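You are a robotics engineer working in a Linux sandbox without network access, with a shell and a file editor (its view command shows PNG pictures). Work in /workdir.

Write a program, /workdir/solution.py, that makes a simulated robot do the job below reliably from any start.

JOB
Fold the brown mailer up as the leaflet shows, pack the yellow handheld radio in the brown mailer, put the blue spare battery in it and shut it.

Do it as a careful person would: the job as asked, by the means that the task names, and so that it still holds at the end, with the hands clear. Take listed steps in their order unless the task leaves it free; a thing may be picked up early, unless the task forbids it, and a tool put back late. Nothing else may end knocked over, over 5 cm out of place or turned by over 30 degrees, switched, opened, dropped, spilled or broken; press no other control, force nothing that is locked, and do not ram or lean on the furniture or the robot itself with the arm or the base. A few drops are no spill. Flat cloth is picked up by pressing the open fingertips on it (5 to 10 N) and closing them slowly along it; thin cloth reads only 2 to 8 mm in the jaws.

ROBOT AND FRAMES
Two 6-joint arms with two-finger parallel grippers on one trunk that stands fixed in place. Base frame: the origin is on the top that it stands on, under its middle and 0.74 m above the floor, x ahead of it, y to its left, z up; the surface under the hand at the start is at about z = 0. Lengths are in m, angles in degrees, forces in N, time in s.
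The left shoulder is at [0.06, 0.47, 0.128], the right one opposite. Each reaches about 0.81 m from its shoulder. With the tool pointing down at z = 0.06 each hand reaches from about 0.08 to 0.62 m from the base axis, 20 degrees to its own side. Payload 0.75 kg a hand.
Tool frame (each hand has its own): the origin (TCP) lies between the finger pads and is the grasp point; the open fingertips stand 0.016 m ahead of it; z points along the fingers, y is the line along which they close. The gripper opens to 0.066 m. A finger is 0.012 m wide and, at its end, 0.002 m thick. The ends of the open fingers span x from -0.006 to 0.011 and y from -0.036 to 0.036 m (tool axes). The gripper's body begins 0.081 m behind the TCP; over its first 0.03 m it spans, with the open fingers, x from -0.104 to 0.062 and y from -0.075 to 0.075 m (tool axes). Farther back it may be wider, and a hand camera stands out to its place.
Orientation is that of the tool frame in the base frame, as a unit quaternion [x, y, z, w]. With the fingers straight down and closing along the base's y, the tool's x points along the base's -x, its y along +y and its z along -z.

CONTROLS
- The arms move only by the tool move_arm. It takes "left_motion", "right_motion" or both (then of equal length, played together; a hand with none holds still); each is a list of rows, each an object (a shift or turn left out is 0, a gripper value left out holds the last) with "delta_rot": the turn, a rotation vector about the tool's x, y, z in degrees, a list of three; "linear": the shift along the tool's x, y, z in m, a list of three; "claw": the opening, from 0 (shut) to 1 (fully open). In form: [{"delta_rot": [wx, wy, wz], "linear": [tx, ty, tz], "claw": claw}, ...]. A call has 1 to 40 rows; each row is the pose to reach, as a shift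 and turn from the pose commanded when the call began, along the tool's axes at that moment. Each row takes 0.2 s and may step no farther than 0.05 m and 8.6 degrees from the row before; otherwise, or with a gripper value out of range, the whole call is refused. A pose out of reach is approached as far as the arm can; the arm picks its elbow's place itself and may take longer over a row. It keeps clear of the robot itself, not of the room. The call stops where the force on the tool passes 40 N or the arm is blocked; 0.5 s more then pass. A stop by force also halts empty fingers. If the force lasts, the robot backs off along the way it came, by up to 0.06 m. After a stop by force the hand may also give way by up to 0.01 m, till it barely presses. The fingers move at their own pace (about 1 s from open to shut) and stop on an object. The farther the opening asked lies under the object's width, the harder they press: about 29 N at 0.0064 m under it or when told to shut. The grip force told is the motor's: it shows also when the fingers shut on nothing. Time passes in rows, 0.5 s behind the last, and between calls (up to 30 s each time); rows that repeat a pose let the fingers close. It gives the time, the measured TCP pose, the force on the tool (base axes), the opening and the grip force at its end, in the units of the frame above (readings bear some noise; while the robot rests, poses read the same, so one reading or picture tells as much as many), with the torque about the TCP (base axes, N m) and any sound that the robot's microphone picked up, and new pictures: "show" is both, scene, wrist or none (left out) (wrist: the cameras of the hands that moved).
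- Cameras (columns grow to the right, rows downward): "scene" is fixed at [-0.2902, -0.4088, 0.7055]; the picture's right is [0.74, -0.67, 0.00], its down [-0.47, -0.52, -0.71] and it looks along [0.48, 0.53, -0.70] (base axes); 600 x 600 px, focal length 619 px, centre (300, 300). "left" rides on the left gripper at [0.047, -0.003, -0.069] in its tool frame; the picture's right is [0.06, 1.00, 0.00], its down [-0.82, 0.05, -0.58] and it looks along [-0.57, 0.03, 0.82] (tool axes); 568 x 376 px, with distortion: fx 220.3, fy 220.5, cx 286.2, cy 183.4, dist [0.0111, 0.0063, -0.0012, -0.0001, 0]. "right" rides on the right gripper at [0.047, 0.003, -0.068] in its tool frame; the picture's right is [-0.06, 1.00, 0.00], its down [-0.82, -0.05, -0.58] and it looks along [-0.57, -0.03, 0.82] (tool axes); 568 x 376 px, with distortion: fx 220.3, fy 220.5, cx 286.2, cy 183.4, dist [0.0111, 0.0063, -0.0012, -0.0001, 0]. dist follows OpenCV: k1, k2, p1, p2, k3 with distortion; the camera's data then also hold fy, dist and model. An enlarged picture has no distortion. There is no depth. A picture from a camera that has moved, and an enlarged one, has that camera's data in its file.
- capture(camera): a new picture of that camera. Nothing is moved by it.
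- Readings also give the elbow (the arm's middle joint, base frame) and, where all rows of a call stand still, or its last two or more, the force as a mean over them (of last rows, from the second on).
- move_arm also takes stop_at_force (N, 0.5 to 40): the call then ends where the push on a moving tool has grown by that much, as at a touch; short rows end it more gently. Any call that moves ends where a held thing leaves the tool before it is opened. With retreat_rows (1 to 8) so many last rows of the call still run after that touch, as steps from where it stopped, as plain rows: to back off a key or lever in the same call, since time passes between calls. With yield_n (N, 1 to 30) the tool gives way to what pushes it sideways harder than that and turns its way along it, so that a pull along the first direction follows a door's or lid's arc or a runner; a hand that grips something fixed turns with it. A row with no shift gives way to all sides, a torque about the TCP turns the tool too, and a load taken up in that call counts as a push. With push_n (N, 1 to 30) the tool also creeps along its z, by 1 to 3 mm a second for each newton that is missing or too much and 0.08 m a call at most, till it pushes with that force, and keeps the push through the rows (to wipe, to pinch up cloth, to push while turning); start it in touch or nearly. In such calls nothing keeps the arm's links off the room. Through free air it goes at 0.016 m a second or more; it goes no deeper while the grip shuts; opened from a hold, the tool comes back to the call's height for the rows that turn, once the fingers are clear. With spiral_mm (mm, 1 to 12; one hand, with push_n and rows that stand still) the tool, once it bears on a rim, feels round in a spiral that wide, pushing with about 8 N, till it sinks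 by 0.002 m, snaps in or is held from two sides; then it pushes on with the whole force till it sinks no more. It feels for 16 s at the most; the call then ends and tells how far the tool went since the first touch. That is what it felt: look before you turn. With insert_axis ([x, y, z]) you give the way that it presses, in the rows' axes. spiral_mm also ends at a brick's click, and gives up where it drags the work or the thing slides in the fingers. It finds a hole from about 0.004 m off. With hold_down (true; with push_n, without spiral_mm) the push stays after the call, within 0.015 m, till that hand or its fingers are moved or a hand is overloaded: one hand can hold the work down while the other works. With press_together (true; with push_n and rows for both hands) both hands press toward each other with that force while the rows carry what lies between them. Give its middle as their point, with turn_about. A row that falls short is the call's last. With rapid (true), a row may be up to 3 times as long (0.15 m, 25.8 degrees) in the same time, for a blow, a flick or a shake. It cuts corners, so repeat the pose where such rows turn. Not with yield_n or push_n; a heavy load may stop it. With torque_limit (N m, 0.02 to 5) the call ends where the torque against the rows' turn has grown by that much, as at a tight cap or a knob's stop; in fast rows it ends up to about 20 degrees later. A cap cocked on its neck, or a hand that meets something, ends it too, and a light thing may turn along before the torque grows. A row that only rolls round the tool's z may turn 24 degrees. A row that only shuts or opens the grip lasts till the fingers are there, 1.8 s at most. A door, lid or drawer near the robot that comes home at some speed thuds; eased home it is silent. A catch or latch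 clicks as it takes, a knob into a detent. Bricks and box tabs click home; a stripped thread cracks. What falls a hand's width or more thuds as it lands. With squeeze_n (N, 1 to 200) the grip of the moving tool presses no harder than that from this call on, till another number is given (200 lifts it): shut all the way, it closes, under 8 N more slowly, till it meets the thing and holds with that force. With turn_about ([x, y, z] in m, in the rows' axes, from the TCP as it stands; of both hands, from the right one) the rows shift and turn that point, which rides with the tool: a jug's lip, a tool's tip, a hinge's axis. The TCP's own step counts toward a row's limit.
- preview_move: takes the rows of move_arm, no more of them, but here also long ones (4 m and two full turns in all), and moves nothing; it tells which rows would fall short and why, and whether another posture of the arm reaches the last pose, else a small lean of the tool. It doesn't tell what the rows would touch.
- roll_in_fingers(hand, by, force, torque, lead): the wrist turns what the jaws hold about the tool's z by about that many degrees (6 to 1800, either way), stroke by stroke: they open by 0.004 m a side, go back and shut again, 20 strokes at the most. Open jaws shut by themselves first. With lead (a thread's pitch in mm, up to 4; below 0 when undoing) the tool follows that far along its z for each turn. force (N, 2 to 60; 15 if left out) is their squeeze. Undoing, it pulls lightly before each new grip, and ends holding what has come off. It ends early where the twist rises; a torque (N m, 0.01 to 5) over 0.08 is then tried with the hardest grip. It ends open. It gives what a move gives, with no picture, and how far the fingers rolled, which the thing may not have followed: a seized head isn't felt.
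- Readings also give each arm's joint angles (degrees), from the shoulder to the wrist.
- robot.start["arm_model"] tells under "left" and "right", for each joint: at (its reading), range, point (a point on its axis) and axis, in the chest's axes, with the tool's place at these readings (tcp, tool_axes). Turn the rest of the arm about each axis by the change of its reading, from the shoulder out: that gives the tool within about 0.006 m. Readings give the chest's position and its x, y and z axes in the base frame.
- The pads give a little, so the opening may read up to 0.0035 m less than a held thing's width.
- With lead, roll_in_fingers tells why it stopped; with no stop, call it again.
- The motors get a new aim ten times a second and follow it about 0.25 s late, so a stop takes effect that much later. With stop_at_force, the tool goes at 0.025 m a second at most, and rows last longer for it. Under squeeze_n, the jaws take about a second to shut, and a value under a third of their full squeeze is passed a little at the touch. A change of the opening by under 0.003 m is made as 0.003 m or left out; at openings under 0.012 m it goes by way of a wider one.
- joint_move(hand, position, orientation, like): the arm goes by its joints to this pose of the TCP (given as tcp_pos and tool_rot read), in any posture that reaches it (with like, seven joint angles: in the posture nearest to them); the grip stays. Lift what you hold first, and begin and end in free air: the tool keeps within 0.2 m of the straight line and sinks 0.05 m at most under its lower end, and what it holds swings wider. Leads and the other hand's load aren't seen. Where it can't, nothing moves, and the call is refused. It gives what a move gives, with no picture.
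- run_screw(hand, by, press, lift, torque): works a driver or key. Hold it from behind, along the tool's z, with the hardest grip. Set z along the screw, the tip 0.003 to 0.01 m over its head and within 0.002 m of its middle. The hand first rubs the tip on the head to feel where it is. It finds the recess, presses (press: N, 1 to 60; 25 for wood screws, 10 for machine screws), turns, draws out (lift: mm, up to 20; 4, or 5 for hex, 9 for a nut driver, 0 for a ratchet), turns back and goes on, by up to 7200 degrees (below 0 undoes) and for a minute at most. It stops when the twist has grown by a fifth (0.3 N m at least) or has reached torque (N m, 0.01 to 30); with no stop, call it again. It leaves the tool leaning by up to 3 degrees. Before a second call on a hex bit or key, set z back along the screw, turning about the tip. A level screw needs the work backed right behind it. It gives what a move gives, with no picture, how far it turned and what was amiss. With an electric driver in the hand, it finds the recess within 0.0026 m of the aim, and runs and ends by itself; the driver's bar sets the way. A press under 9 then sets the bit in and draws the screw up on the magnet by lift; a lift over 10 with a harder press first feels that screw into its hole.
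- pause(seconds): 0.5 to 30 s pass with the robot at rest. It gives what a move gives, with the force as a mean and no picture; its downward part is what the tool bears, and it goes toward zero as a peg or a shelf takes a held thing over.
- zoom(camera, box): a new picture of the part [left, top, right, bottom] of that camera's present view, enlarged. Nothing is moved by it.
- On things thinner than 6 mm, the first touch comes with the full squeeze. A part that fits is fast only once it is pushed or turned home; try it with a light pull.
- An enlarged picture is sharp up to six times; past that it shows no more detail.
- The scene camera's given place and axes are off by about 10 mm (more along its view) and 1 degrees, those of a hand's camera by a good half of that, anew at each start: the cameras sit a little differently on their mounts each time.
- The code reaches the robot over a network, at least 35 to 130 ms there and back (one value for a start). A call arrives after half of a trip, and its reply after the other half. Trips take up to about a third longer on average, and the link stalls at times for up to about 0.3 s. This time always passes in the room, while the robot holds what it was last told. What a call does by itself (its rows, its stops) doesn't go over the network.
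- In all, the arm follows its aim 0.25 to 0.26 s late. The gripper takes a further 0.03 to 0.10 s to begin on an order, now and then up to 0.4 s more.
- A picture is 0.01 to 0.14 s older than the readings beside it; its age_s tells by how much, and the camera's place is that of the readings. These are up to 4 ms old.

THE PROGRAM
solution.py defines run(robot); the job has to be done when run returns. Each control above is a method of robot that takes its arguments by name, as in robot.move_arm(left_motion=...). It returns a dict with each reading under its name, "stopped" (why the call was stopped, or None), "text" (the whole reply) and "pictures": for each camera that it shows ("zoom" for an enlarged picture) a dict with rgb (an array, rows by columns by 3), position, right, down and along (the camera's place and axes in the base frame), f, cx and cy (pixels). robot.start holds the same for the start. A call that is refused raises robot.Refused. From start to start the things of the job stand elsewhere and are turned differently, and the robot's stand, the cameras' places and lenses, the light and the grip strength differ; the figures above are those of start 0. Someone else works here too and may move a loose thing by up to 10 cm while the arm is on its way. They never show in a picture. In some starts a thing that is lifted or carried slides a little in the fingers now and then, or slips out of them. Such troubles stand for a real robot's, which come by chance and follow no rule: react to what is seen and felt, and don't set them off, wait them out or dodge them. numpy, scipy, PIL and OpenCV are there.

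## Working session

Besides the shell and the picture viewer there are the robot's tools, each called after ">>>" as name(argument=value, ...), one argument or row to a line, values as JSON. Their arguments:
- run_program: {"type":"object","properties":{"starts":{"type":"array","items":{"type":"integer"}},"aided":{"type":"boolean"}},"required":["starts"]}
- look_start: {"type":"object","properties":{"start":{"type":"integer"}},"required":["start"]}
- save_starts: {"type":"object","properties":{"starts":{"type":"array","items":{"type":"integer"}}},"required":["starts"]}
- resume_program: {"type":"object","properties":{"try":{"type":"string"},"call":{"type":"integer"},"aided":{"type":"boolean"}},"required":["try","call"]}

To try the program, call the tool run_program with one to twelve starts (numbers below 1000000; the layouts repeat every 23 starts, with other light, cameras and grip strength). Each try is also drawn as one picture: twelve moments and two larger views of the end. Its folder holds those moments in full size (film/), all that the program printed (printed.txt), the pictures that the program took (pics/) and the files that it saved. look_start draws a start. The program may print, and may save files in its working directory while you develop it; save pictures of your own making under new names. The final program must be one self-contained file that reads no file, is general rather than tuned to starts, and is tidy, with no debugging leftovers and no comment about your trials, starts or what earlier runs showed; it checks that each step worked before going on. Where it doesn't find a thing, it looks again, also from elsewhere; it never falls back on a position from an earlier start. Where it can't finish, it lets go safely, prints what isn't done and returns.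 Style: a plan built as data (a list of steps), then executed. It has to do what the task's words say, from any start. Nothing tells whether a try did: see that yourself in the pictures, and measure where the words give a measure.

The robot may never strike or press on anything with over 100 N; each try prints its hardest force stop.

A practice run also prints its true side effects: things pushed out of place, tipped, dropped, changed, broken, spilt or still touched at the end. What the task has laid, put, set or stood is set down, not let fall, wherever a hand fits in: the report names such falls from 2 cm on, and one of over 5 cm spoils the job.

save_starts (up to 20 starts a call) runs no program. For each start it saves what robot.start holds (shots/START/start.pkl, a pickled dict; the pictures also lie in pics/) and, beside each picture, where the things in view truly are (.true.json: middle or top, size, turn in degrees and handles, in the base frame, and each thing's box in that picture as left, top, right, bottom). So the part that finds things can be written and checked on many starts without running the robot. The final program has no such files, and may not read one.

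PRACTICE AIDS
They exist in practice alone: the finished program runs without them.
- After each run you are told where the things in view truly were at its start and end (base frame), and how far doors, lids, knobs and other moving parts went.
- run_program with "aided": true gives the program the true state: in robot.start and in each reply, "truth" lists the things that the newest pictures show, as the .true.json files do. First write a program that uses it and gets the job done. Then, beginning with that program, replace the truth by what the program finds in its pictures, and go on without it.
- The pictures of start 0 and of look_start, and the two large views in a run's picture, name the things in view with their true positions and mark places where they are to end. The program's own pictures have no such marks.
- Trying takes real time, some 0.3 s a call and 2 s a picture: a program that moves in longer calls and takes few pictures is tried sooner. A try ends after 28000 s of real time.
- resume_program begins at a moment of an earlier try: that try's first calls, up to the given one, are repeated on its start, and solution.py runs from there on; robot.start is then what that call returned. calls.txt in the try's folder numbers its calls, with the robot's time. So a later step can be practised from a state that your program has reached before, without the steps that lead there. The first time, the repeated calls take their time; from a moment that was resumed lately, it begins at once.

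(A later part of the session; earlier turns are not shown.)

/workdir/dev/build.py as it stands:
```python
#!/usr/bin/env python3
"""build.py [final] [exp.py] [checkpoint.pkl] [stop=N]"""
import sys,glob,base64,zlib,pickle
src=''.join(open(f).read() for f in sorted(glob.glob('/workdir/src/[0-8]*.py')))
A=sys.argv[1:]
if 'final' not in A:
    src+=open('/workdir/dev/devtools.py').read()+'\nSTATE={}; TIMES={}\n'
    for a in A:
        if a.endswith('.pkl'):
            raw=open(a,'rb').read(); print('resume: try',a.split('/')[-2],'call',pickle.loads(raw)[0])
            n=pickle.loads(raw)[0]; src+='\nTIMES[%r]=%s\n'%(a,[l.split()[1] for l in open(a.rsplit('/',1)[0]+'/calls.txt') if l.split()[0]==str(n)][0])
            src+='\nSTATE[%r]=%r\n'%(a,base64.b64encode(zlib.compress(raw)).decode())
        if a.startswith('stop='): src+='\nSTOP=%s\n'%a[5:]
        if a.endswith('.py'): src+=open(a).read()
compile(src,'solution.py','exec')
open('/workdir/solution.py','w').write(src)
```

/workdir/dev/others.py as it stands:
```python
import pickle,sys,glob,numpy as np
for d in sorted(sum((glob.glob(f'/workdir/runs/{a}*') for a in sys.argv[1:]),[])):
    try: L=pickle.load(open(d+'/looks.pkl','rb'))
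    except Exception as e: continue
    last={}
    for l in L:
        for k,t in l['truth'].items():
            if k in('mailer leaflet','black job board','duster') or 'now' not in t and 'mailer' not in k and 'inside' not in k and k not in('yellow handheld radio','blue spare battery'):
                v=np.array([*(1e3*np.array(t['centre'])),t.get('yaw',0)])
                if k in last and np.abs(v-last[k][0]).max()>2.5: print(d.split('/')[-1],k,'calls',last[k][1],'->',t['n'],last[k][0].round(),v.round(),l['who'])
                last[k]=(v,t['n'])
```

>>> resume_program(
  try="072_start66",
  call=117,
  aided=true,
)

```text
start 66: the program ran to its end; ended at 359 s after 109 calls; force stops 0; side effects: none; picture: runs/074_start66/film.png
truly, at the start (base frame, m): brown mailer middle [0.131, 0.16, 0.002], turned -74.0 degrees; yellow handheld radio middle [0.17, -0.246, 0.021], turned -88.0 degrees; brown mailer inside top [0.135, 0.161, 0.003], turned -74.0 degrees; blue spare battery middle [0.07, -0.24, 0.019], turned -95.0 degrees; brown mailer right lid wing middle [0.324, 0.107, 0.002], turned to 0.0 degrees (shut 90.0, open 0.0); brown mailer lid middle [0.296, 0.207, 0.002], turned to -0.0 degrees (shut 90.0, open 0.0); brown mailer tuck flap middle [0.374, 0.229, 0.002], turned to -0.0 degrees (shut 90.0, open 0.0); brown mailer right back ear middle [0.243, 0.076, 0.002], turned to 0.0 degrees (shut 90.0, open 0.0); brown mailer back wall middle [0.214, 0.184, 0.002], turned to -0.0 degrees (shut 90.0, open 0.0); mailer leaflet middle [0.545, 0.058, 0.133], turned -103.0 degrees; brown mailer right inner wall middle [0.184, -0.027, 0.002], turned to 0.0 degrees (shut 90.0, open 0.0); brown mailer left lid wing middle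 [0.268, 0.306, 0.002], turned to 0.0 degrees (shut 90.0, open 0.0); black job board middle [0.115, -0.241, 0.012], turned -91.0 degrees; brown mailer right outer wall middle [0.165, 0.041, 0.002], turned to -0.0 degrees (shut 90.0, open 0.0); brown mailer right wall top middle [0.174, 0.007, 0.002], turned to 0.0 degrees (shut 90.0, open 0.0); brown mailer left back ear middle [0.183, 0.291, 0.002], turned to 0.0 degrees (shut 90.0, open 0.0)
truly, at the end (base frame, m): brown mailer middle [0.209, 0.14, 0.002], turned -102.0 degrees; yellow handheld radio middle [0.17, -0.246, 0.021], turned -88.0 degrees; brown mailer inside top [0.213, 0.139, 0.003], turned -102.0 degrees; blue spare battery middle [0.07, -0.24, 0.019], turned -95.0 degrees; brown mailer right lid wing middle [0.285, 0.019, 0.098], turned to 0.6 degrees (shut 90.0, open 0.0); brown mailer right wall top middle [0.191, 0.054, 0.067], turned to 88.4 degrees (shut 90.0, open 0.0); brown mailer left lid wing middle [0.326, 0.221, 0.098], turned to 0.5 degrees (shut 90.0, open 0.0); brown mailer left front ear middle [0.196, 0.233, 0.033], turned to 85.7 degrees (shut 90.0, open 0.0); brown mailer right back ear middle [0.222, 0.048, 0.033], turned to 89.5 degrees (shut 90.0, open 0.0); brown mailer right outer wall middle [0.191, 0.051, 0.034], turned to 89.6 degrees (shut 90.0, open 0.0); brown mailer left back ear middle [0.257, 0.221, 0.033], turned to 85.8 degrees (shut 90.0, open 0.0); brown mailer right inner wall middle [0.192, 0.058, 0.035], turned to 91.0 degrees (shut 90.0, open 0.0); brown mailer right front ear middle [0.161, 0.06, 0.033], turned to 89.5 degrees (shut 90.0, open 0.0); brown mailer left wall top middle [0.241, 0.296, 0.002], turned to -0.0 degrees (shut 90.0, open 0.0);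 brown mailer left outer wall middle [0.234, 0.261, 0.002], turned to 0.0 degrees (shut 90.0, open 0.0); brown mailer left inner wall middle [0.248, 0.33, 0.002], turned to 0.0 degrees (shut 90.0, open 0.0)
truly, parts that move: brown mailer right lid wing turns from 90 (shut) to 0 (open) degrees: 0 at the start, 0 to 0.6 on the way, 0.6 at the end; brown mailer lid turns from 90 (shut) to 0 (open) degrees: -0 at the start, -97.5 to 82.3 on the way, -51.5 at the end; brown mailer tuck flap turns from 90 (shut) to 0 (open) degrees: -0 at the start, -0 to 8.8 on the way, 0.9 at the end; brown mailer right back ear turns from 90 (shut) to 0 (open) degrees: 0 at the start, -7.6 to 146.8 on the way, 89.5 at the end; brown mailer back wall turns from 90 (shut) to 0 (open) degrees: -0 at the start, -0.1 to 139.9 on the way, 87.9 at the end; brown mailer right inner wall turns from 90 (shut) to 0 (open) degrees: 0 at the start, 0 to 110.2 on the way, 91 at the end; brown mailer left lid wing turns from 90 (shut) to 0 (open) degrees: 0 at the start, -0.1 to 0.6 on the way, 0.5 at the end; brown mailer right outer wall turns from 90 (shut) to 0 (open) degrees: -0 at the start, -0 to 90.4 on the way, 89.6 at the end
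LEFT 11
```

```bash
cd /workdir && for d in runs/073_start57 runs/074_start66; do echo "--- $d"; grep "Rfe=\|^##\|crease_side\|roll<\|!!" $d/log.txt | cut -c1-210; done
```

```text
--- runs/073_start57
145 slide<bring l[-57,51,32]e[-2,0,0]F[-2,7,12]w2 > back=73 bat[96,-249,19,-92,0] mai[212,142,2,-1,0] front=87 Rfe=-10 rad[197,-249,21,-85,0]
148 LOOK fold_front_ear [215. 138.   0.]->[213. 136.  -1.] back=73 lid=-48 Rfe=-10 112:159/249:543 > Lfe=-10
150 fold_front_ear r[-24,-68,23]e[-3,2,0]F[-1,-8,1]w0 > Rfe=148
152 fold_front_ear r[-23,-132,97]e[-2,-1,-2]F[0,0,-1]w0 > Rfe=85
155 LOOK run<_run_code [213. 136.  -1.]->[214. 137.  -0.] back=72 lid=-47 Rfe=94 268:430/341:527 > 
== 9 lift the right side call 200 t 315 > back=71 bat[96,-249,19,-92,0] mai[213,131,2,-9,0] front=85 Lbe=86 Lfe=86 lid=-51 Rbe=85 Rfe=85 rad[197,-249,21,-85,0]
229 start_roll<roll_side r[2,-225,51]e[2,-3,0]F[0,0,2]w0 > 
230 roll<start_roll r[0,-76,83]e[0,1,2]F[0,3,6]w27 > mai[211,146,2,-12,0] Lbe=92 Rbe=90 Rfe=90 Rinner=15 Router=90 Rtop=29
233 roll<crease_side r[5,-75,65]e[5,-4,-4]F[1,-2,7]w27 > Rinner=18 Router=88 Rtop=96
234 roll<crease_side r[5,-74,56]e[5,-4,-5]F[0,-1,6]w28 > Rinner=46 Rtop=98
235 roll<roll_side r[4,-63,14]e[4,-1,2]F[0,-7,1]w32 > Rinner=63
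   !! 237 ['heard: click, click']
== end call 253 t 392.0 back=89 bat[96,-249,19,-92,0] mai[210,142,2,-10,0] front=88 Lbe=86 Lfe=86 lid=-51 Rbe=90 Rfe=90 Rinner=89 Router=90 Rtop=91 tuck=1 rad[197,-249,21,-85,0]
## LEFT 11
--- runs/074_start66
121 LOOK fold_front_ear [215. 138.   0.]->[214. 141.  -0.] back=71 lid=-48 Rfe=-10 96:137/268:530 > front=87 Lfe=-10 Rfe=-10
123 fold_front_ear r[-24,-69,25]e[-3,0,1]F[0,-9,1]w0 > Rfe=150
125 fold_front_ear r[-21,-132,98]e[0,-1,-1]F[1,2,-1]w0 > Rfe=86
128 LOOK run<_run_code [214. 141.  -0.]->[215. 141.   0.] back=70 lid=-48 Rfe=94 252:445/305:518 > 
== 9 lift the right side call 173 t 283 > back=71 bat[70,-240,19,-95,0] mai[210,128,2,-9,0] front=86 Lbe=86 Lfe=86 Lwing=1 lid=-51 Rbe=85 Rfe=86 Rwing=1 rad[170,-246,21,-88,0]
202 start_roll<roll_side r[0,-225,53]e[0,-3,2]F[0,0,1]w0 > 
203 roll<start_roll r[-3,-77,84]e[-3,0,3]F[1,2,5]w28 > mai[208,142,2,-13,0] Lbe=92 Rbe=90 Rfe=90 Rinner=12 Router=90 Rtop=28
206 roll<crease_side r[7,-76,66]e[7,-5,-3]F[2,-4,6]w28 > Rinner=14 Router=88 Rtop=97
207 roll<crease_side r[6,-75,60]e[6,-4,-1]F[2,-3,8]w28 > Rinner=31
208 roll<roll_side r[0,-64,16]e[0,-2,4]F[2,-7,2]w32 > Rinner=63
   !! 210 ['heard: click, click']
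== end call 226 t 359.1 back=88 bat[70,-240,19,-95,0] mai[209,140,2,-12,0] front=88 Lbe=86 Lfe=86 lid=-52 Rbe=90 Rfe=90 Rinner=91 Rwing=1 Router=90 Rtop=88 rad[170,-246,21,-88,0]
## LEFT 11
```

```bash
cd /workdir && python3 dev/build.py
```

```text
(no output)
```

>>> run_program(
  starts=[48,51,52,54,58,59],
  aided=true,
)

```text
start 48: the program ran to its end; ended at 644 s after 412 calls; force stops 0; side effects: none; picture: runs/075_start48/film.png
truly, at the start (base frame, m): brown mailer middle [0.159, 0.119, 0.002], turned -57.0 degrees; yellow handheld radio middle [0.16, -0.244, 0.021], turned -79.0 degrees; brown mailer inside top [0.162, 0.121, 0.003], turned -57.0 degrees; blue spare battery middle [0.06, -0.254, 0.019], turned -86.0 degrees; brown mailer right back ear middle [0.291, 0.071, 0.002], turned to 0.0 degrees (shut 90.0, open 0.0); brown mailer right outer wall middle [0.226, 0.015, 0.002], turned to -0.0 degrees (shut 90.0, open 0.0); brown mailer right wall top middle [0.245, -0.015, 0.002], turned to 0.0 degrees (shut 90.0, open 0.0); brown mailer right inner wall middle [0.265, -0.045, 0.002], turned to 0.0 degrees (shut 90.0, open 0.0); brown mailer right lid wing middle [0.359, 0.125, 0.002], turned to 0.0 degrees (shut 90.0, open 0.0); brown mailer back wall middle [0.231, 0.166, 0.002], turned to -0.0 degrees (shut 90.0, open 0.0); brown mailer right front ear middle [0.148, -0.021, 0.002], turned to -0.0 degrees (shut 90.0, open 0.0); brown mailer lid middle [0.303, 0.212, 0.002], turned to -0.0 degrees (shut 90.0, open 0.0); brown mailer front wall middle [0.086, 0.072, 0.002], turned to 0.0 degrees (shut 90.0, open 0.0); mailer leaflet middle [0.562, 0.004, 0.133], turned -104.0 degrees; brown mailer tuck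 flap middle [0.371, 0.256, 0.002], turned to -0.0 degrees (shut 90.0, open 0.0); brown mailer left back ear middle [0.17, 0.258, 0.002], turned to 0.0 degrees (shut 90.0, open 0.0)
truly, at the end (base frame, m): brown mailer middle [0.187, 0.005, 0.002], turned -18.0 degrees; duster middle [0.352, 0.551, 0.018], its own corners [[0.282, 0.526, 0.001], [0.23, 0.578, 0.007], [0.5, 0.557, 0.001], [0.378, 0.436, 0.001]], 28% lying open; black job board middle [0.104, -0.248, 0.012], turned -82.0 degrees; brown mailer right front ear middle [0.261, -0.051, 0.033], turned to 89.5 degrees (shut 90.0, open 0.0); brown mailer right wall top middle [0.27, -0.022, 0.067], turned to 89.5 degrees (shut 90.0, open 0.0); brown mailer back wall middle [0.204, 0.056, 0.034], turned to 91.0 degrees (shut 90.0, open 0.0); brown mailer front wall middle [0.17, -0.046, 0.034], turned to 89.3 degrees (shut 90.0, open 0.0); brown mailer tuck flap middle [0.171, -0.043, 0.033], turned to 88.1 degrees (shut 90.0, open 0.0); brown mailer right outer wall middle [0.273, -0.023, 0.034], turned to 89.6 degrees (shut 90.0, open 0.0); brown mailer right inner wall middle [0.267, -0.021, 0.035], turned to 89.9 degrees (shut 90.0, open 0.0); brown mailer right lid wing middle [0.261, -0.018, 0.04], turned to 93.7 degrees (shut 90.0, open 0.0); brown mailer left wall top middle [0.104, 0.033, 0.067], turned to 88.4 degrees (shut 90.0, open 0.0); brown mailer lid middle [0.187, 0.006, 0.064], turned to 91.5 degrees (shut 90.0, open 0.0); brown mailer left lid wing middle [0.114, 0.031, 0.04], turned to 93.9 degrees (shut 90.0, open 0.0); brown mailer left outer wall middle [0.101, 0.034, 0.034], turned to 89.6 degrees (shut 90.0, open 0.0)
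truly, parts that move: brown mailer right back ear turns from 90 (shut) to 0 (open) degrees: 0 at the start, -6.8 to 145.9 on the way, 89.5 at the end; brown mailer right outer wall turns from 90 (shut) to 0 (open) degrees: -0 at the start, -0 to 90.4 on the way, 89.6 at the end; brown mailer right wall top turns from 90 (shut) to 0 (open) degrees: 0 at the start, 0 to 99.5 on the way, 89.5 at the end; brown mailer right inner wall turns from 90 (shut) to 0 (open) degrees: 0 at the start, 0 to 107.1 on the way, 89.9 at the end; brown mailer right lid wing turns from 90 (shut) to 0 (open) degrees: 0 at the start, 0 to 164.2 on the way, 93.7 at the end; brown mailer back wall turns from 90 (shut) to 0 (open) degrees: -0 at the start, -0.1 to 139.5 on the way, 91 at the end; brown mailer right front ear turns from 90 (shut) to 0 (open) degrees: -0 at the start, -32.8 to 157.4 on the way, 89.5 at the end; brown mailer lid turns from 90 (shut) to 0 (open) degrees: -0 at the start, -96.4 to 91.5 on the way, 91.5 at the end
Trouble with the step 'raise the front wall': the left hand did not get the front; its fingers stand 0 mm apart.
LEFT 0

start 51: the program ran to its end; ended at 617 s after 392 calls; force stops 0; side effects: none; picture: runs/075_start51/film.png
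truly, at the start (base frame, m): brown mailer middle [0.139, 0.123, 0.002], turned -98.0 degrees; yellow handheld radio middle [0.174, -0.246, 0.021], turned -89.0 degrees; brown mailer inside top [0.143, 0.122, 0.003], turned -98.0 degrees; blue spare battery middle [0.074, -0.238, 0.019], turned -96.0 degrees; brown mailer tuck flap middle [0.389, 0.088, 0.002], turned to -0.0 degrees (shut 90.0, open 0.0); brown mailer lid middle [0.309, 0.099, 0.002], turned to -0.0 degrees (shut 90.0, open 0.0); brown mailer right lid wing middle [0.294, -0.004, 0.002], turned to 0.0 degrees (shut 90.0, open 0.0); brown mailer back wall middle [0.225, 0.111, 0.002], turned to -0.0 degrees (shut 90.0, open 0.0); mailer leaflet middle [0.581, 0.078, 0.133], turned -95.0 degrees; brown mailer left lid wing middle [0.323, 0.201, 0.002], turned to 0.0 degrees (shut 90.0, open 0.0); brown mailer right back ear middle [0.208, 0.001, 0.002], turned to 0.0 degrees (shut 90.0, open 0.0); brown mailer left back ear middle [0.238, 0.221, 0.002], turned to 0.0 degrees (shut 90.0, open 0.0); brown mailer right outer wall middle [0.122, 0.0, 0.002], turned to -0.0 degrees (shut 90.0, open 0.0); brown mailer right wall top middle [0.117, -0.035, 0.002], turned to 0.0 degrees (shut 90.0, open 0.0); brown mailer right inner wall middle [0.112, -0.07, 0.002], turned to 0.0 degrees (shut 90.0, open 0.0); brown mailer left outer wall middle [0.156, 0.245, 0.002], turned to -0.0 degrees (shut 90.0, open 0.0)
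truly, at the end (base frame, m): brown mailer middle [0.196, -0.001, 0.002], turned -20.0 degrees; duster middle [0.352, 0.551, 0.018], its own corners [[0.282, 0.526, 0.001], [0.23, 0.578, 0.007], [0.5, 0.556, 0.001], [0.378, 0.436, 0.001]], 28% lying open; black job board middle [0.119, -0.24, 0.012], turned -92.0 degrees; brown mailer back wall middle [0.214, 0.049, 0.034], turned to 91.0 degrees (shut 90.0, open 0.0); brown mailer right wall top middle [0.278, -0.032, 0.067], turned to 88.3 degrees (shut 90.0, open 0.0); brown mailer front wall middle [0.177, -0.052, 0.034], turned to 89.3 degrees (shut 90.0, open 0.0); brown mailer tuck flap middle [0.178, -0.049, 0.033], turned to 88.1 degrees (shut 90.0, open 0.0); brown mailer right outer wall middle [0.281, -0.033, 0.034], turned to 89.6 degrees (shut 90.0, open 0.0); brown mailer right inner wall middle [0.274, -0.031, 0.035], turned to 91.1 degrees (shut 90.0, open 0.0); brown mailer left wall top middle [0.113, 0.029, 0.067], turned to 87.5 degrees (shut 90.0, open 0.0); brown mailer lid middle [0.196, -0.001, 0.064], turned to 91.5 degrees (shut 90.0, open 0.0); brown mailer left lid wing middle [0.122, 0.028, 0.04], turned to 90.6 degrees (shut 90.0, open 0.0); brown mailer left inner wall middle [0.117, 0.028, 0.035], turned to 91.8 degrees (shut 90.0, open 0.0); brown mailer left outer wall middle [0.11, 0.03, 0.034], turned to 89.6 degrees (shut 90.0, open 0.0); mailer leaflet middle [0.581, 0.078, 0.133], turned -95.0 degrees
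truly, parts that move: brown mailer tuck flap turns from 90 (shut) to 0 (open) degrees: -0 at the start, -0 to 116.3 on the way, 88.1 at the end; brown mailer lid turns from 90 (shut) to 0 (open) degrees: -0 at the start, -96.9 to 91.5 on the way, 91.5 at the end; brown mailer right lid wing turns from 90 (shut) to 0 (open) degrees: 0 at the start, -0.3 to 166.2 on the way, 95.1 at the end; brown mailer back wall turns from 90 (shut) to 0 (open) degrees: -0 at the start, -0.1 to 139.4 on the way, 91 at the end; brown mailer left lid wing turns from 90 (shut) to 0 (open) degrees: 0 at the start, 0 to 158.8 on the way, 90.6 at the end; brown mailer right back ear turns from 90 (shut) to 0 (open) degrees: 0 at the start, -6.7 to 146.2 on the way, 89.5 at the end; brown mailer left back ear turns from 90 (shut) to 0 (open) degrees: 0 at the start, -6.7 to 148.5 on the way, 89.5 at the end; brown mailer right outer wall turns from 90 (shut) to 0 (open) degrees: -0 at the start, -0 to 90.4 on the way, 89.6 at the end
LEFT 0

start 52: the program ran to its end; ended at 642 s after 388 calls; force stops 0; side effects: none; picture: runs/075_start52/film.png
truly, at the start (base frame, m): brown mailer middle [0.15, 0.155, 0.002], turned -85.0 degrees; yellow handheld radio middle [0.178, -0.256, 0.021], turned -85.0 degrees; brown mailer inside top [0.154, 0.156, 0.003], turned -85.0 degrees; blue spare battery middle [0.077, -0.257, 0.019], turned -92.0 degrees; brown mailer lid middle [0.321, 0.172, 0.002], turned to -0.0 degrees (shut 90.0, open 0.0); brown mailer right lid wing middle [0.331, 0.069, 0.002], turned to 0.0 degrees (shut 90.0, open 0.0); brown mailer tuck flap middle [0.402, 0.18, 0.002], turned to -0.0 degrees (shut 90.0, open 0.0); brown mailer back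 wall middle [0.237, 0.164, 0.002], turned to -0.0 degrees (shut 90.0, open 0.0); brown mailer right back ear middle [0.246, 0.053, 0.002], turned to 0.0 degrees (shut 90.0, open 0.0); brown mailer left lid wing middle [0.311, 0.275, 0.002], turned to 0.0 degrees (shut 90.0, open 0.0); mailer leaflet middle [0.564, 0.064, 0.133], turned -88.0 degrees; brown mailer left back ear middle [0.224, 0.274, 0.002], turned to 0.0 degrees (shut 90.0, open 0.0); brown mailer right outer wall middle [0.162, 0.033, 0.002], turned to -0.0 degrees (shut 90.0, open 0.0); brown mailer right wall top middle [0.165, -0.003, 0.002], turned to 0.0 degrees (shut 90.0, open 0.0); brown mailer right inner wall middle [0.169, -0.038, 0.002], turned to 0.0 degrees (shut 90.0, open 0.0); brown mailer left outer wall middle [0.138, 0.278, 0.002], turned to -0.0 degrees (shut 90.0, open 0.0)
truly, at the end (base frame, m): brown mailer middle [0.198, -0.002, 0.002], turned -21.0 degrees; black job board middle [0.122, -0.255, 0.012], turned -88.0 degrees; brown mailer right wall top middle [0.28, -0.033, 0.067], turned to 88.0 degrees (shut 90.0, open 0.0); brown mailer back wall middle [0.217, 0.048, 0.034], turned to 91.0 degrees (shut 90.0, open 0.0); brown mailer front wall middle [0.178, -0.052, 0.034], turned to 89.3 degrees (shut 90.0, open 0.0); brown mailer right outer wall middle [0.283, -0.035, 0.034], turned to 89.6 degrees (shut 90.0, open 0.0); brown mailer right inner wall middle [0.276, -0.032, 0.035], turned to 91.4 degrees (shut 90.0, open 0.0); brown mailer left wall top middle [0.116, 0.03, 0.067], turned to 88.4 degrees (shut 90.0, open 0.0); brown mailer lid middle [0.198, -0.001, 0.064], turned to 91.5 degrees (shut 90.0, open 0.0); brown mailer left lid wing middle [0.125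, 0.028, 0.04], turned to 90.8 degrees (shut 90.0, open 0.0); brown mailer left inner wall middle [0.12, 0.029, 0.035], turned to 90.9 degrees (shut 90.0, open 0.0); brown mailer left outer wall middle [0.113, 0.031, 0.034], turned to 89.6 degrees (shut 90.0, open 0.0); mailer leaflet middle [0.564, 0.064, 0.133], turned -88.0 degrees
truly, parts that move: brown mailer lid turns from 90 (shut) to 0 (open) degrees: -0 at the start, -96.1 to 91.5 on the way, 91.5 at the end; brown mailer right lid wing turns from 90 (shut) to 0 (open) degrees: 0 at the start, 0 to 166.6 on the way, 95.3 at the end; brown mailer tuck flap turns from 90 (shut) to 0 (open) degrees: -0 at the start, -0 to 117.7 on the way, 88.1 at the end; brown mailer back wall turns from 90 (shut) to 0 (open) degrees: -0 at the start, -0.1 to 138.5 on the way, 91 at the end; brown mailer right back ear turns from 90 (shut) to 0 (open) degrees: 0 at the start, -5.6 to 146.6 on the way, 89.5 at the end; brown mailer left lid wing turns from 90 (shut) to 0 (open) degrees: 0 at the start, 0 to 159 on the way, 90.8 at the end; brown mailer left back ear turns from 90 (shut) to 0 (open) degrees: 0 at the start, -5.6 to 148.5 on the way, 89.5 at the end; brown mailer right outer wall turns from 90 (shut) to 0 (open) degrees: -0 at the start, -0 to 90.4 on the way, 89.6 at the end
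LEFT 0

start 54: the program ran to its end; ended at 662 s after 407 calls; force stops 0; side effects: none; picture: runs/075_start54/film.png
truly, at the start (base frame, m): brown mailer middle [0.142, 0.056, 0.002], turned -75.0 degrees; yellow handheld radio middle [0.213, -0.263, 0.021], turned -81.0 degrees; brown mailer inside top [0.146, 0.058, 0.003], turned -75.0 degrees; blue spare battery middle [0.112, -0.27, 0.019], turned -88.0 degrees; duster middle [0.352, 0.551, 0.018], its own corners [[0.282, 0.526, 0.001], [0.23, 0.578, 0.007], [0.5, 0.556, 0.001], [0.378, 0.436, 0.001]], 28% lying open; black job board middle [0.157, -0.265, 0.012], turned -84.0 degrees; brown mailer left lid wing middle [0.28, 0.202, 0.002], turned to 0.0 degrees (shut 90.0, open 0.0); brown mailer right inner wall middle [0.193, -0.131, 0.002], turned to 0.0 degrees (shut 90.0, open 0.0); brown mailer right wall top middle [0.184, -0.097, 0.002], turned to 0.0 degrees (shut 90.0, open 0.0); brown mailer tuck flap middle [0.385, 0.123, 0.002], turned to -0.0 degrees (shut 90.0, open 0.0); brown mailer left back ear middle [0.194, 0.186, 0.002], turned to 0.0 degrees (shut 90.0, open 0.0)
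truly, at the end (base frame, m): brown mailer middle [0.195, 0.004, 0.002], turned -20.0 degrees; black job board middle [0.157, -0.265, 0.012], turned -84.0 degrees; duster middle [0.352, 0.551, 0.018], its own corners [[0.282, 0.526, 0.001], [0.23, 0.578, 0.007], [0.5, 0.556, 0.001], [0.378, 0.436, 0.001]], 28% lying open; brown mailer right wall top middle [0.277, -0.027, 0.067], turned to 88.9 degrees (shut 90.0, open 0.0); brown mailer back wall middle [0.214, 0.054, 0.034], turned to 91.0 degrees (shut 90.0, open 0.0); brown mailer front wall middle [0.176, -0.047, 0.034], turned to 89.3 degrees (shut 90.0, open 0.0); brown mailer tuck flap middle [0.177, -0.044, 0.033], turned to 88.1 degrees (shut 90.0, open 0.0); brown mailer right outer wall middle [0.28, -0.028, 0.034], turned to 89.6 degrees (shut 90.0, open 0.0); brown mailer right inner wall middle [0.274, -0.026, 0.035], turned to 90.5 degrees (shut 90.0, open 0.0); brown mailer left wall top middle [0.113, 0.034, 0.067], turned to 88.1 degrees (shut 90.0, open 0.0); brown mailer lid middle [0.195, 0.004, 0.064], turned to 91.5 degrees (shut 90.0, open 0.0); brown mailer left lid wing middle [0.122, 0.033, 0.04], turned to 91.9 degrees (shut 90.0, open 0.0); brown mailer left inner wall middle [0.117, 0.033, 0.035], turned to 91.3 degrees (shut 90.0, open 0.0); brown mailer left outer wall middle [0.11, 0.035, 0.034], turned to 89.6 degrees (shut 90.0, open 0.0)
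truly, parts that move: brown mailer left lid wing turns from 90 (shut) to 0 (open) degrees: 0 at the start, 0 to 160.9 on the way, 91.9 at the end; brown mailer right inner wall turns from 90 (shut) to 0 (open) degrees: 0 at the start, -0.1 to 108.6 on the way, 90.5 at the end; brown mailer right wall top turns from 90 (shut) to 0 (open) degrees: 0 at the start, -0.1 to 98.9 on the way, 88.9 at the end; brown mailer tuck flap turns from 90 (shut) to 0 (open) degrees: -0 at the start, -0 to 119.2 on the way, 88.1 at the end; brown mailer left back ear turns from 90 (shut) to 0 (open) degrees: 0 at the start, -6.2 to 148.2 on the way, 89.5 at the end; brown mailer left inner wall turns from 90 (shut) to 0 (open) degrees: 0 at the start, 0 to 110.2 on the way, 91.3 at the end; brown mailer left wall top turns from 90 (shut) to 0 (open) degrees: 0 at the start, -0.1 to 99.3 on the way, 88.1 at the end; brown mailer left outer wall turns from 90 (shut) to 0 (open) degrees: -0 at the start, -0 to 90.4 on the way, 89.6 at the end
Trouble with the step 'raise the front wall': the left hand did not get the front; its fingers stand 0 mm apart.
LEFT 0

start 58: the program ran to its end; ended at 668 s after 416 calls; force stops 0; side effects: none; picture: runs/075_start58/film.png
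truly, at the start (base frame, m): brown mailer middle [0.141, 0.109, 0.002], turned -93.0 degrees; yellow handheld radio middle [0.17, -0.261, 0.021], turned -79.0 degrees; brown mailer inside top [0.145, 0.109, 0.003], turned -93.0 degrees; blue spare battery middle [0.07, -0.271, 0.019], turned -86.0 degrees; brown mailer right lid wing middle [0.307, -0.003, 0.002], turned to 0.0 degrees (shut 90.0, open 0.0); brown mailer tuck flap middle [0.394, 0.096, 0.002], turned to -0.0 degrees (shut 90.0, open 0.0); brown mailer lid middle [0.313, 0.1, 0.002], turned to -0.0 degrees (shut 90.0, open 0.0); brown mailer right back ear middle [0.221, -0.007, 0.002], turned to 0.0 degrees (shut 90.0, open 0.0); brown mailer back wall middle [0.228, 0.105, 0.002], turned to -0.0 degrees (shut 90.0, open 0.0); brown mailer left lid wing middle [0.318, 0.204, 0.002], turned to 0.0 degrees (shut 90.0, open 0.0); mailer leaflet middle [0.545, 0.18, 0.133], turned -89.0 degrees; brown mailer right outer wall middle [0.135, -0.014, 0.002], turned to -0.0 degrees (shut 90.0, open 0.0); brown mailer left back ear middle [0.232, 0.216, 0.002], turned to 0.0 degrees (shut 90.0, open 0.0); brown mailer right wall top middle [0.133, -0.05, 0.002], turned to 0.0 degrees (shut 90.0, open 0.0); brown mailer right inner wall middle [0.132, -0.086, 0.002], turned to 0.0 degrees (shut 90.0, open 0.0); black job board middle [0.114, -0.265, 0.012], turned -82.0 degrees
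truly, at the end (base frame, m): brown mailer middle [0.191, 0.0, 0.002], turned -20.0 degrees; duster middle [0.352, 0.551, 0.018], its own corners [[0.282, 0.526, 0.001], [0.23, 0.578, 0.007], [0.5, 0.557, 0.001], [0.378, 0.436, 0.001]], 28% lying open; black job board middle [0.114, -0.265, 0.012], turned -82.0 degrees; mailer leaflet middle [0.545, 0.18, 0.133], turned -89.0 degrees; brown mailer back wall middle [0.21, 0.051, 0.034], turned to 91.0 degrees (shut 90.0, open 0.0); brown mailer right wall top middle [0.273, -0.03, 0.067], turned to 87.0 degrees (shut 90.0, open 0.0); brown mailer front wall middle [0.172, -0.051, 0.034], turned to 89.3 degrees (shut 90.0, open 0.0); brown mailer right outer wall middle [0.277, -0.031, 0.034], turned to 89.6 degrees (shut 90.0, open 0.0); brown mailer right inner wall middle [0.27, -0.029, 0.035], turned to 92.4 degrees (shut 90.0, open 0.0); brown mailer left wall top middle [0.109, 0.031, 0.067], turned to 88.9 degrees (shut 90.0, open 0.0); brown mailer lid middle [0.191, 0.001, 0.064], turned to 91.5 degrees (shut 90.0, open 0.0); brown mailer left outer wall middle [0.106, 0.032, 0.034], turned to 89.6 degrees (shut 90.0, open 0.0)
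truly, parts that move: brown mailer right lid wing turns from 90 (shut) to 0 (open) degrees: 0 at the start, 0 to 161.5 on the way, 92.1 at the end; brown mailer tuck flap turns from 90 (shut) to 0 (open) degrees: -0 at the start, -0 to 114.8 on the way, 88.1 at the end; brown mailer lid turns from 90 (shut) to 0 (open) degrees: -0 at the start, -97.7 to 91.5 on the way, 91.5 at the end; brown mailer right back ear turns from 90 (shut) to 0 (open) degrees: 0 at the start, -2.2 to 147.3 on the way, 89.5 at the end; brown mailer back wall turns from 90 (shut) to 0 (open) degrees: -0 at the start, -0.1 to 139.9 on the way, 91 at the end; brown mailer left lid wing turns from 90 (shut) to 0 (open) degrees: 0 at the start, -0.1 to 159.7 on the way, 91.3 at the end; brown mailer right outer wall turns from 90 (shut) to 0 (open) degrees: -0 at the start, -0 to 90.4 on the way, 89.6 at the end; brown mailer left back ear turns from 90 (shut) to 0 (open) degrees: 0 at the start, -7.5 to 147.6 on the way, 89.5 at the end
Trouble with the step 'raise the front wall': the left hand did not get the front; its fingers stand 0 mm apart.
LEFT 0

start 59: the program ran to its end; ended at 644 s after 411 calls; force stops 0; side effects: none; picture: runs/075_start59/film.png
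truly, at the start (base frame, m): brown mailer middle [0.084, 0.152, 0.002], turned -89.0 degrees; yellow handheld radio middle [0.137, -0.25, 0.021], turned -84.0 degrees; brown mailer inside top [0.088, 0.152, 0.003], turned -89.0 degrees; blue spare battery middle [0.037, -0.251, 0.019], turned -91.0 degrees; brown mailer tuck flap middle [0.337, 0.155, 0.002], turned to -0.0 degrees (shut 90.0, open 0.0); mailer leaflet middle [0.567, 0.15, 0.133], turned -96.0 degrees; brown mailer lid middle [0.255, 0.154, 0.002], turned to -0.0 degrees (shut 90.0, open 0.0); brown mailer left lid wing middle [0.254, 0.258, 0.002], turned to 0.0 degrees (shut 90.0, open 0.0); brown mailer right lid wing middle [0.257, 0.051, 0.002], turned to 0.0 degrees (shut 90.0, open 0.0); brown mailer back wall middle [0.171, 0.153, 0.002], turned to -0.0 degrees (shut 90.0, open 0.0); brown mailer left back ear middle [0.168, 0.264, 0.002], turned to 0.0 degrees (shut 90.0, open 0.0); brown mailer right back ear middle [0.17, 0.042, 0.002], turned to 0.0 degrees (shut 90.0, open 0.0); black job board middle [0.082, -0.249, 0.012], turned -87.0 degrees; brown mailer right inner wall middle [0.086, -0.042, 0.002], turned to 0.0 degrees (shut 90.0, open 0.0); brown mailer right wall top middle [0.086, -0.007, 0.002], turned to 0.0 degrees (shut 90.0, open 0.0); brown mailer right outer wall middle [0.085, 0.029, 0.002], turned to -0.0 degrees (shut 90.0, open 0.0)
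truly, at the end (base frame, m): brown mailer middle [0.202, 0.003, 0.002], turned -20.0 degrees; duster middle [0.352, 0.551, 0.018], its own corners [[0.282, 0.526, 0.001], [0.23, 0.578, 0.007], [0.5, 0.556, 0.001], [0.378, 0.436, 0.001]], 28% lying open; black job board middle [0.082, -0.249, 0.012], turned -87.0 degrees; brown mailer back wall middle [0.22, 0.053, 0.034], turned to 91.0 degrees (shut 90.0, open 0.0); brown mailer right wall top middle [0.284, -0.027, 0.067], turned to 88.6 degrees (shut 90.0, open 0.0); brown mailer front wall middle [0.183, -0.048, 0.034], turned to 89.3 degrees (shut 90.0, open 0.0); brown mailer tuck flap middle [0.184, -0.045, 0.033], turned to 88.1 degrees (shut 90.0, open 0.0); mailer leaflet middle [0.567, 0.15, 0.133], turned -96.0 degrees; brown mailer right outer wall middle [0.287, -0.028, 0.034], turned to 89.6 degrees (shut 90.0, open 0.0); brown mailer right inner wall middle [0.28, -0.026, 0.035], turned to 90.8 degrees (shut 90.0, open 0.0); brown mailer left wall top middle [0.119, 0.034, 0.067], turned to 89.8 degrees (shut 90.0, open 0.0); brown mailer lid middle [0.202, 0.004, 0.064], turned to 91.5 degrees (shut 90.0, open 0.0); brown mailer left lid wing middle [0.128, 0.032, 0.04], turned to 92.3 degrees (shut 90.0, open 0.0); brown mailer left inner wall middle [0.123, 0.032, 0.035], turned to 89.5 degrees (shut 90.0, open 0.0); brown mailer left outer wall middle [0.116, 0.035, 0.034], turned to 89.6 degrees (shut 90.0, open 0.0)
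truly, parts that move: brown mailer tuck flap turns from 90 (shut) to 0 (open) degrees: -0 at the start, -0 to 111.6 on the way, 88.1 at the end; brown mailer lid turns from 90 (shut) to 0 (open) degrees: -0 at the start, -96.3 to 91.5 on the way, 91.5 at the end; brown mailer left lid wing turns from 90 (shut) to 0 (open) degrees: 0 at the start, 0 to 161.9 on the way, 92.3 at the end; brown mailer right lid wing turns from 90 (shut) to 0 (open) degrees: 0 at the start, 0 to 161.4 on the way, 92 at the end; brown mailer back wall turns from 90 (shut) to 0 (open) degrees: -0 at the start, -0.1 to 139.4 on the way, 91 at the end; brown mailer left back ear turns from 90 (shut) to 0 (open) degrees: 0 at the start, -6.7 to 148.4 on the way, 89.5 at the end; brown mailer right back ear turns from 90 (shut) to 0 (open) degrees: 0 at the start, -6.7 to 147.2 on the way, 89.5 at the end; brown mailer right inner wall turns from 90 (shut) to 0 (open) degrees: 0 at the start, 0 to 110.3 on the way, 90.8 at the end
Trouble with the step 'put the spare battery in': the battery slipped out of the right hand.
LEFT 0
```

```bash
cd /workdir && for s in 48 54 58 51 52; do echo "--- $s"; awk '/^== 2 /,/^== 3 /' runs/075_start$s/log.txt | grep -v "withdraw\|recover\|retire\|bear_down" | awk '/raise_front l\[/ && !/crack|scoop/ {exit} {print}' | head -16 | cut -c1-200; done; python3 dev/others.py 075
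```

```text
--- 48
== 2 raise the front wall call 37 t 62 > 
41 approach<crack~ l[-128,26,11]e[1,1,-1]F[1,0,2]w66 > 
44 crack<scoop_front l[-116,26,1]e[3,1,0]F[-11,4,0]w66 r[39,-4,4]e[3,1,0]F[5,-1,15]w0 > mai[141,147,2,-17,0]
45 crack<scoop_front l[-96,26,43]e[10,1,2]F[0,-1,-2]w66 > 
46 scoop_front<raise_front l[-134,21,39]e[-1,-4,6]F[0,0,2]w66 r[37,-4,4]e[4,1,0]F[2,4,14]w0 > 
47 scoop_front<raise_front l[-58,21,28]e[3,-4,3]F[-2,2,-1]w19 > 
48 lean_front<scoop_front l[-60,23,27]e[-2,-2,2]F[1,-4,-1]w0 > 
## Trouble with the step 'raise the front wall': the left hand did not get the front; its fingers stand 0 mm apart.
62 LOOK run<_run_code [151. 137. -18.]->[151. 137. -18.] front=-0 back=-0 lid=0 Lfe=1 Rfe=2 349:473/363:474/354:517 > 
66 approach<crack~ l[-129,28,13]e[0,3,0]F[0,-1,1]w66 > 
68 crack<scoop_front l[-117,25,-1]e[2,0,-1]F[-14,5,1]w66 r[41,-4,4]e[5,1,0]F[6,-1,15]w0 > mai[147,144,2,-17,0]
69 crack<scoop_front l[-94,26,40]e[12,1,-1]F[-1,0,-3]w66 > mai[150,144,2,-18,0] front=8
70 scoop_front<raise_front l[-132,22,34]e[1,-3,1]F[1,-3,0]w66 r[39,-4,4]e[6,1,0]F[1,-4,15]w0 > 
71 scoop_front<raise_front l[-62,20,25]e[-2,-5,0]F[-5,4,2]w20 > mai[153,144,2,-19,0] front=70
72 lean_front<scoop_front l[-55,22,25]e[3,-3,0]F[5,-6,0]w2 > front=76
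73 release<scoop_front r[71,-31,75]e[2,-2,-3]F[1,7,-1]w0 > mai[150,147,2,-18,0] front=78
--- 54
== 2 raise the front wall call 37 t 60 > 
41 approach<crack~ l[-130,24,13]e[-1,-1,1]F[-1,0,2]w66 > 
44 crack<scoop_front l[-119,27,0]e[0,2,0]F[-15,2,5]w66 r[39,-3,5]e[3,2,0]F[6,-2,14]w0 > 
45 crack<scoop_front l[-94,30,38]e[13,5,-2]F[-1,-1,-3]w66 > mai[147,130,2,-17,0] front=4
46 scoop_front<raise_front l[-133,25,34]e[1,0,1]F[2,-2,1]w66 r[40,-3,5]e[5,2,0]F[2,2,16]w0 > 
47 scoop_front<raise_front l[-57,25,25]e[3,0,0]F[-1,4,1]w20 > mai[149,130,2,-18,0]
48 lean_front<scoop_front l[-58,25,24]e[0,0,-1]F[1,-3,0]w0 > 
## Trouble with the step 'raise the front wall': the left hand did not get the front; its fingers stand 0 mm apart.
62 LOOK run<_run_code [152. 125. -18.]->[152. 126. -18.] front=5 back=-1 lid=2 Lfe=0 Rfe=0 353:471/354:459/371:516 > 
66 approach<crack~ l[-129,24,15]e[0,-1,1]F[0,1,2]w66 > 
67 crack<scoop_front l[-116,28,1]e[3,3,-2]F[-13,5,1]w66 r[38,-3,5]e[2,2,0]F[5,-1,14]w0 > mai[152,129,2,-18,0]
68 crack<scoop_front l[-108,30,34]e[-2,5,-7]F[-8,-2,-10]w66 > back=2 mai[153,129,3,-19,2] front=30 Rfe=-8
69 scoop_front<raise_front l[-134,24,35]e[-1,-1,1]F[1,-4,0]w66 r[37,-4,5]e[4,1,0]F[2,1,15]w0 > back=0 mai[153,129,2,-19,0] front=10 Rfe=1
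70 scoop_front<raise_front l[-64,24,24]e[-4,-1,-1]F[-5,4,0]w20 > mai[169,127,2,-25,0] front=57 Rfe=-5
71 lean_front<scoop_front l[-52,22,29]e[6,-3,4]F[6,-6,2]w3 > mai[162,132,2,-22,0] front=76
72 release<scoop_front r[69,-28,79]e[0,1,1]F[1,6,-1]w0 > mai[160,135,2,-20,0]
--- 58
== 2 raise the front wall call 37 t 62 > 
41 approach<crack~ l[-129,26,11]e[0,1,-1]F[-1,-1,1]w66 > 
44 crack<scoop_front l[-118,24,2]e[1,-1,2]F[-14,3,5]w66 r[37,-2,4]e[1,3,0]F[5,2,14]w0 > 
45 crack<scoop_front l[-96,27,43]e[11,2,2]F[-1,0,-2]w66 > mai[149,137,2,-22,0] front=2
46 scoop_front<raise_front l[-133,23,36]e[1,-2,3]F[1,-4,0]w66 r[38,-3,4]e[3,2,0]F[1,-2,13]w0 > 
47 scoop_front<raise_front l[-57,23,28]e[4,-2,3]F[-2,3,1]w20 > 
48 lean_front<scoop_front l[-58,22,27]e[0,-3,2]F[2,-4,-1]w0 > 
## Trouble with the step 'raise the front wall': the left hand did not get the front; its fingers stand 0 mm apart.
62 LOOK run<_run_code [151. 133. -22.]->[151. 133. -22.] front=3 back=-1 lid=1 Lfe=0 Rfe=1 345:474/339:448/247:516 > 
66 approach<crack~ l[-128,23,12]e[1,-2,0]F[0,0,1]w66 > 
68 crack<scoop_front l[-119,26,2]e[0,1,2]F[-16,5,10]w66 r[38,-4,4]e[2,1,0]F[5,-4,17]w0 > 
69 crack<scoop_front l[-105,30,39]e[2,5,-2]F[-7,-1,-4]w66 > mai[153,135,2,-23,1] front=34 Rfe=-3
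70 scoop_front<raise_front l[-135,27,32]e[-1,2,-1]F[0,-4,-1]w66 r[39,-4,4]e[3,1,0]F[2,-3,13]w0 > front=11 Rfe=-1
71 scoop_front<raise_front l[-63,26,26]e[-2,1,1]F[-5,3,0]w20 > mai[157,135,2,-24,0] front=68
72 lean_front<scoop_front l[-54,25,27]e[4,0,2]F[6,-5,0]w3 > front=74
73 release<scoop_front r[72,-30,78]e[1,0,0]F[0,6,0]w0 > mai[155,136,2,-24,0]
--- 51
== 2 raise the front wall call 37 t 60 > 
41 approach<crack~ l[-130,23,13]e[0,-2,1]F[0,-1,1]w66 > 
44 crack<scoop_front l[-118,26,1]e[1,1,0]F[-17,7,8]w66 r[39,-4,5]e[3,1,0]F[6,-5,16]w0 > 
45 crack<scoop_front l[-99,30,41]e[8,5,0]F[1,0,-2]w66 > mai[145,146,2,-25,0] front=9
46 scoop_front<raise_front l[-132,26,35]e[2,1,1]F[1,-3,0]w66 r[39,-4,5]e[4,1,0]F[2,0,16]w0 > 
47 scoop_front<raise_front l[-62,26,27]e[-2,1,2]F[-6,3,-1]w21 > front=72
48 lean_front<scoop_front l[-56,25,27]e[2,0,2]F[4,-5,0]w2 > front=78
49 release<scoop_front r[71,-28,79]e[2,1,0]F[0,7,0]w0 > 
--- 52
== 2 raise the front wall call 37 t 63 > 
41 approach<crack~ l[-130,24,14]e[-1,-1,2]F[0,0,2]w66 > 
43 crack<scoop_front l[-120,26,2]e[-1,1,1]F[-18,8,17]w66 r[37,-4,4]e[1,1,0]F[6,-2,16]w0 > 
44 crack<scoop_front l[-97,29,38]e[9,4,-2]F[0,0,-2]w66 > mai[156,152,2,-23,0] front=8
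45 scoop_front<raise_front l[-132,26,31]e[2,1,-2]F[2,-3,0]w66 r[40,-4,4]e[3,1,0]F[2,-2,17]w0 > 
46 scoop_front<raise_front l[-61,25,24]e[0,0,-1]F[-5,4,0]w20 > front=72
47 lean_front<scoop_front l[-55,24,24]e[3,-1,-1]F[4,-5,1]w2 > front=78
48 release<scoop_front r[72,-29,76]e[1,1,-2]F[1,9,-1]w0 > mai[156,154,2,-23,0]
```

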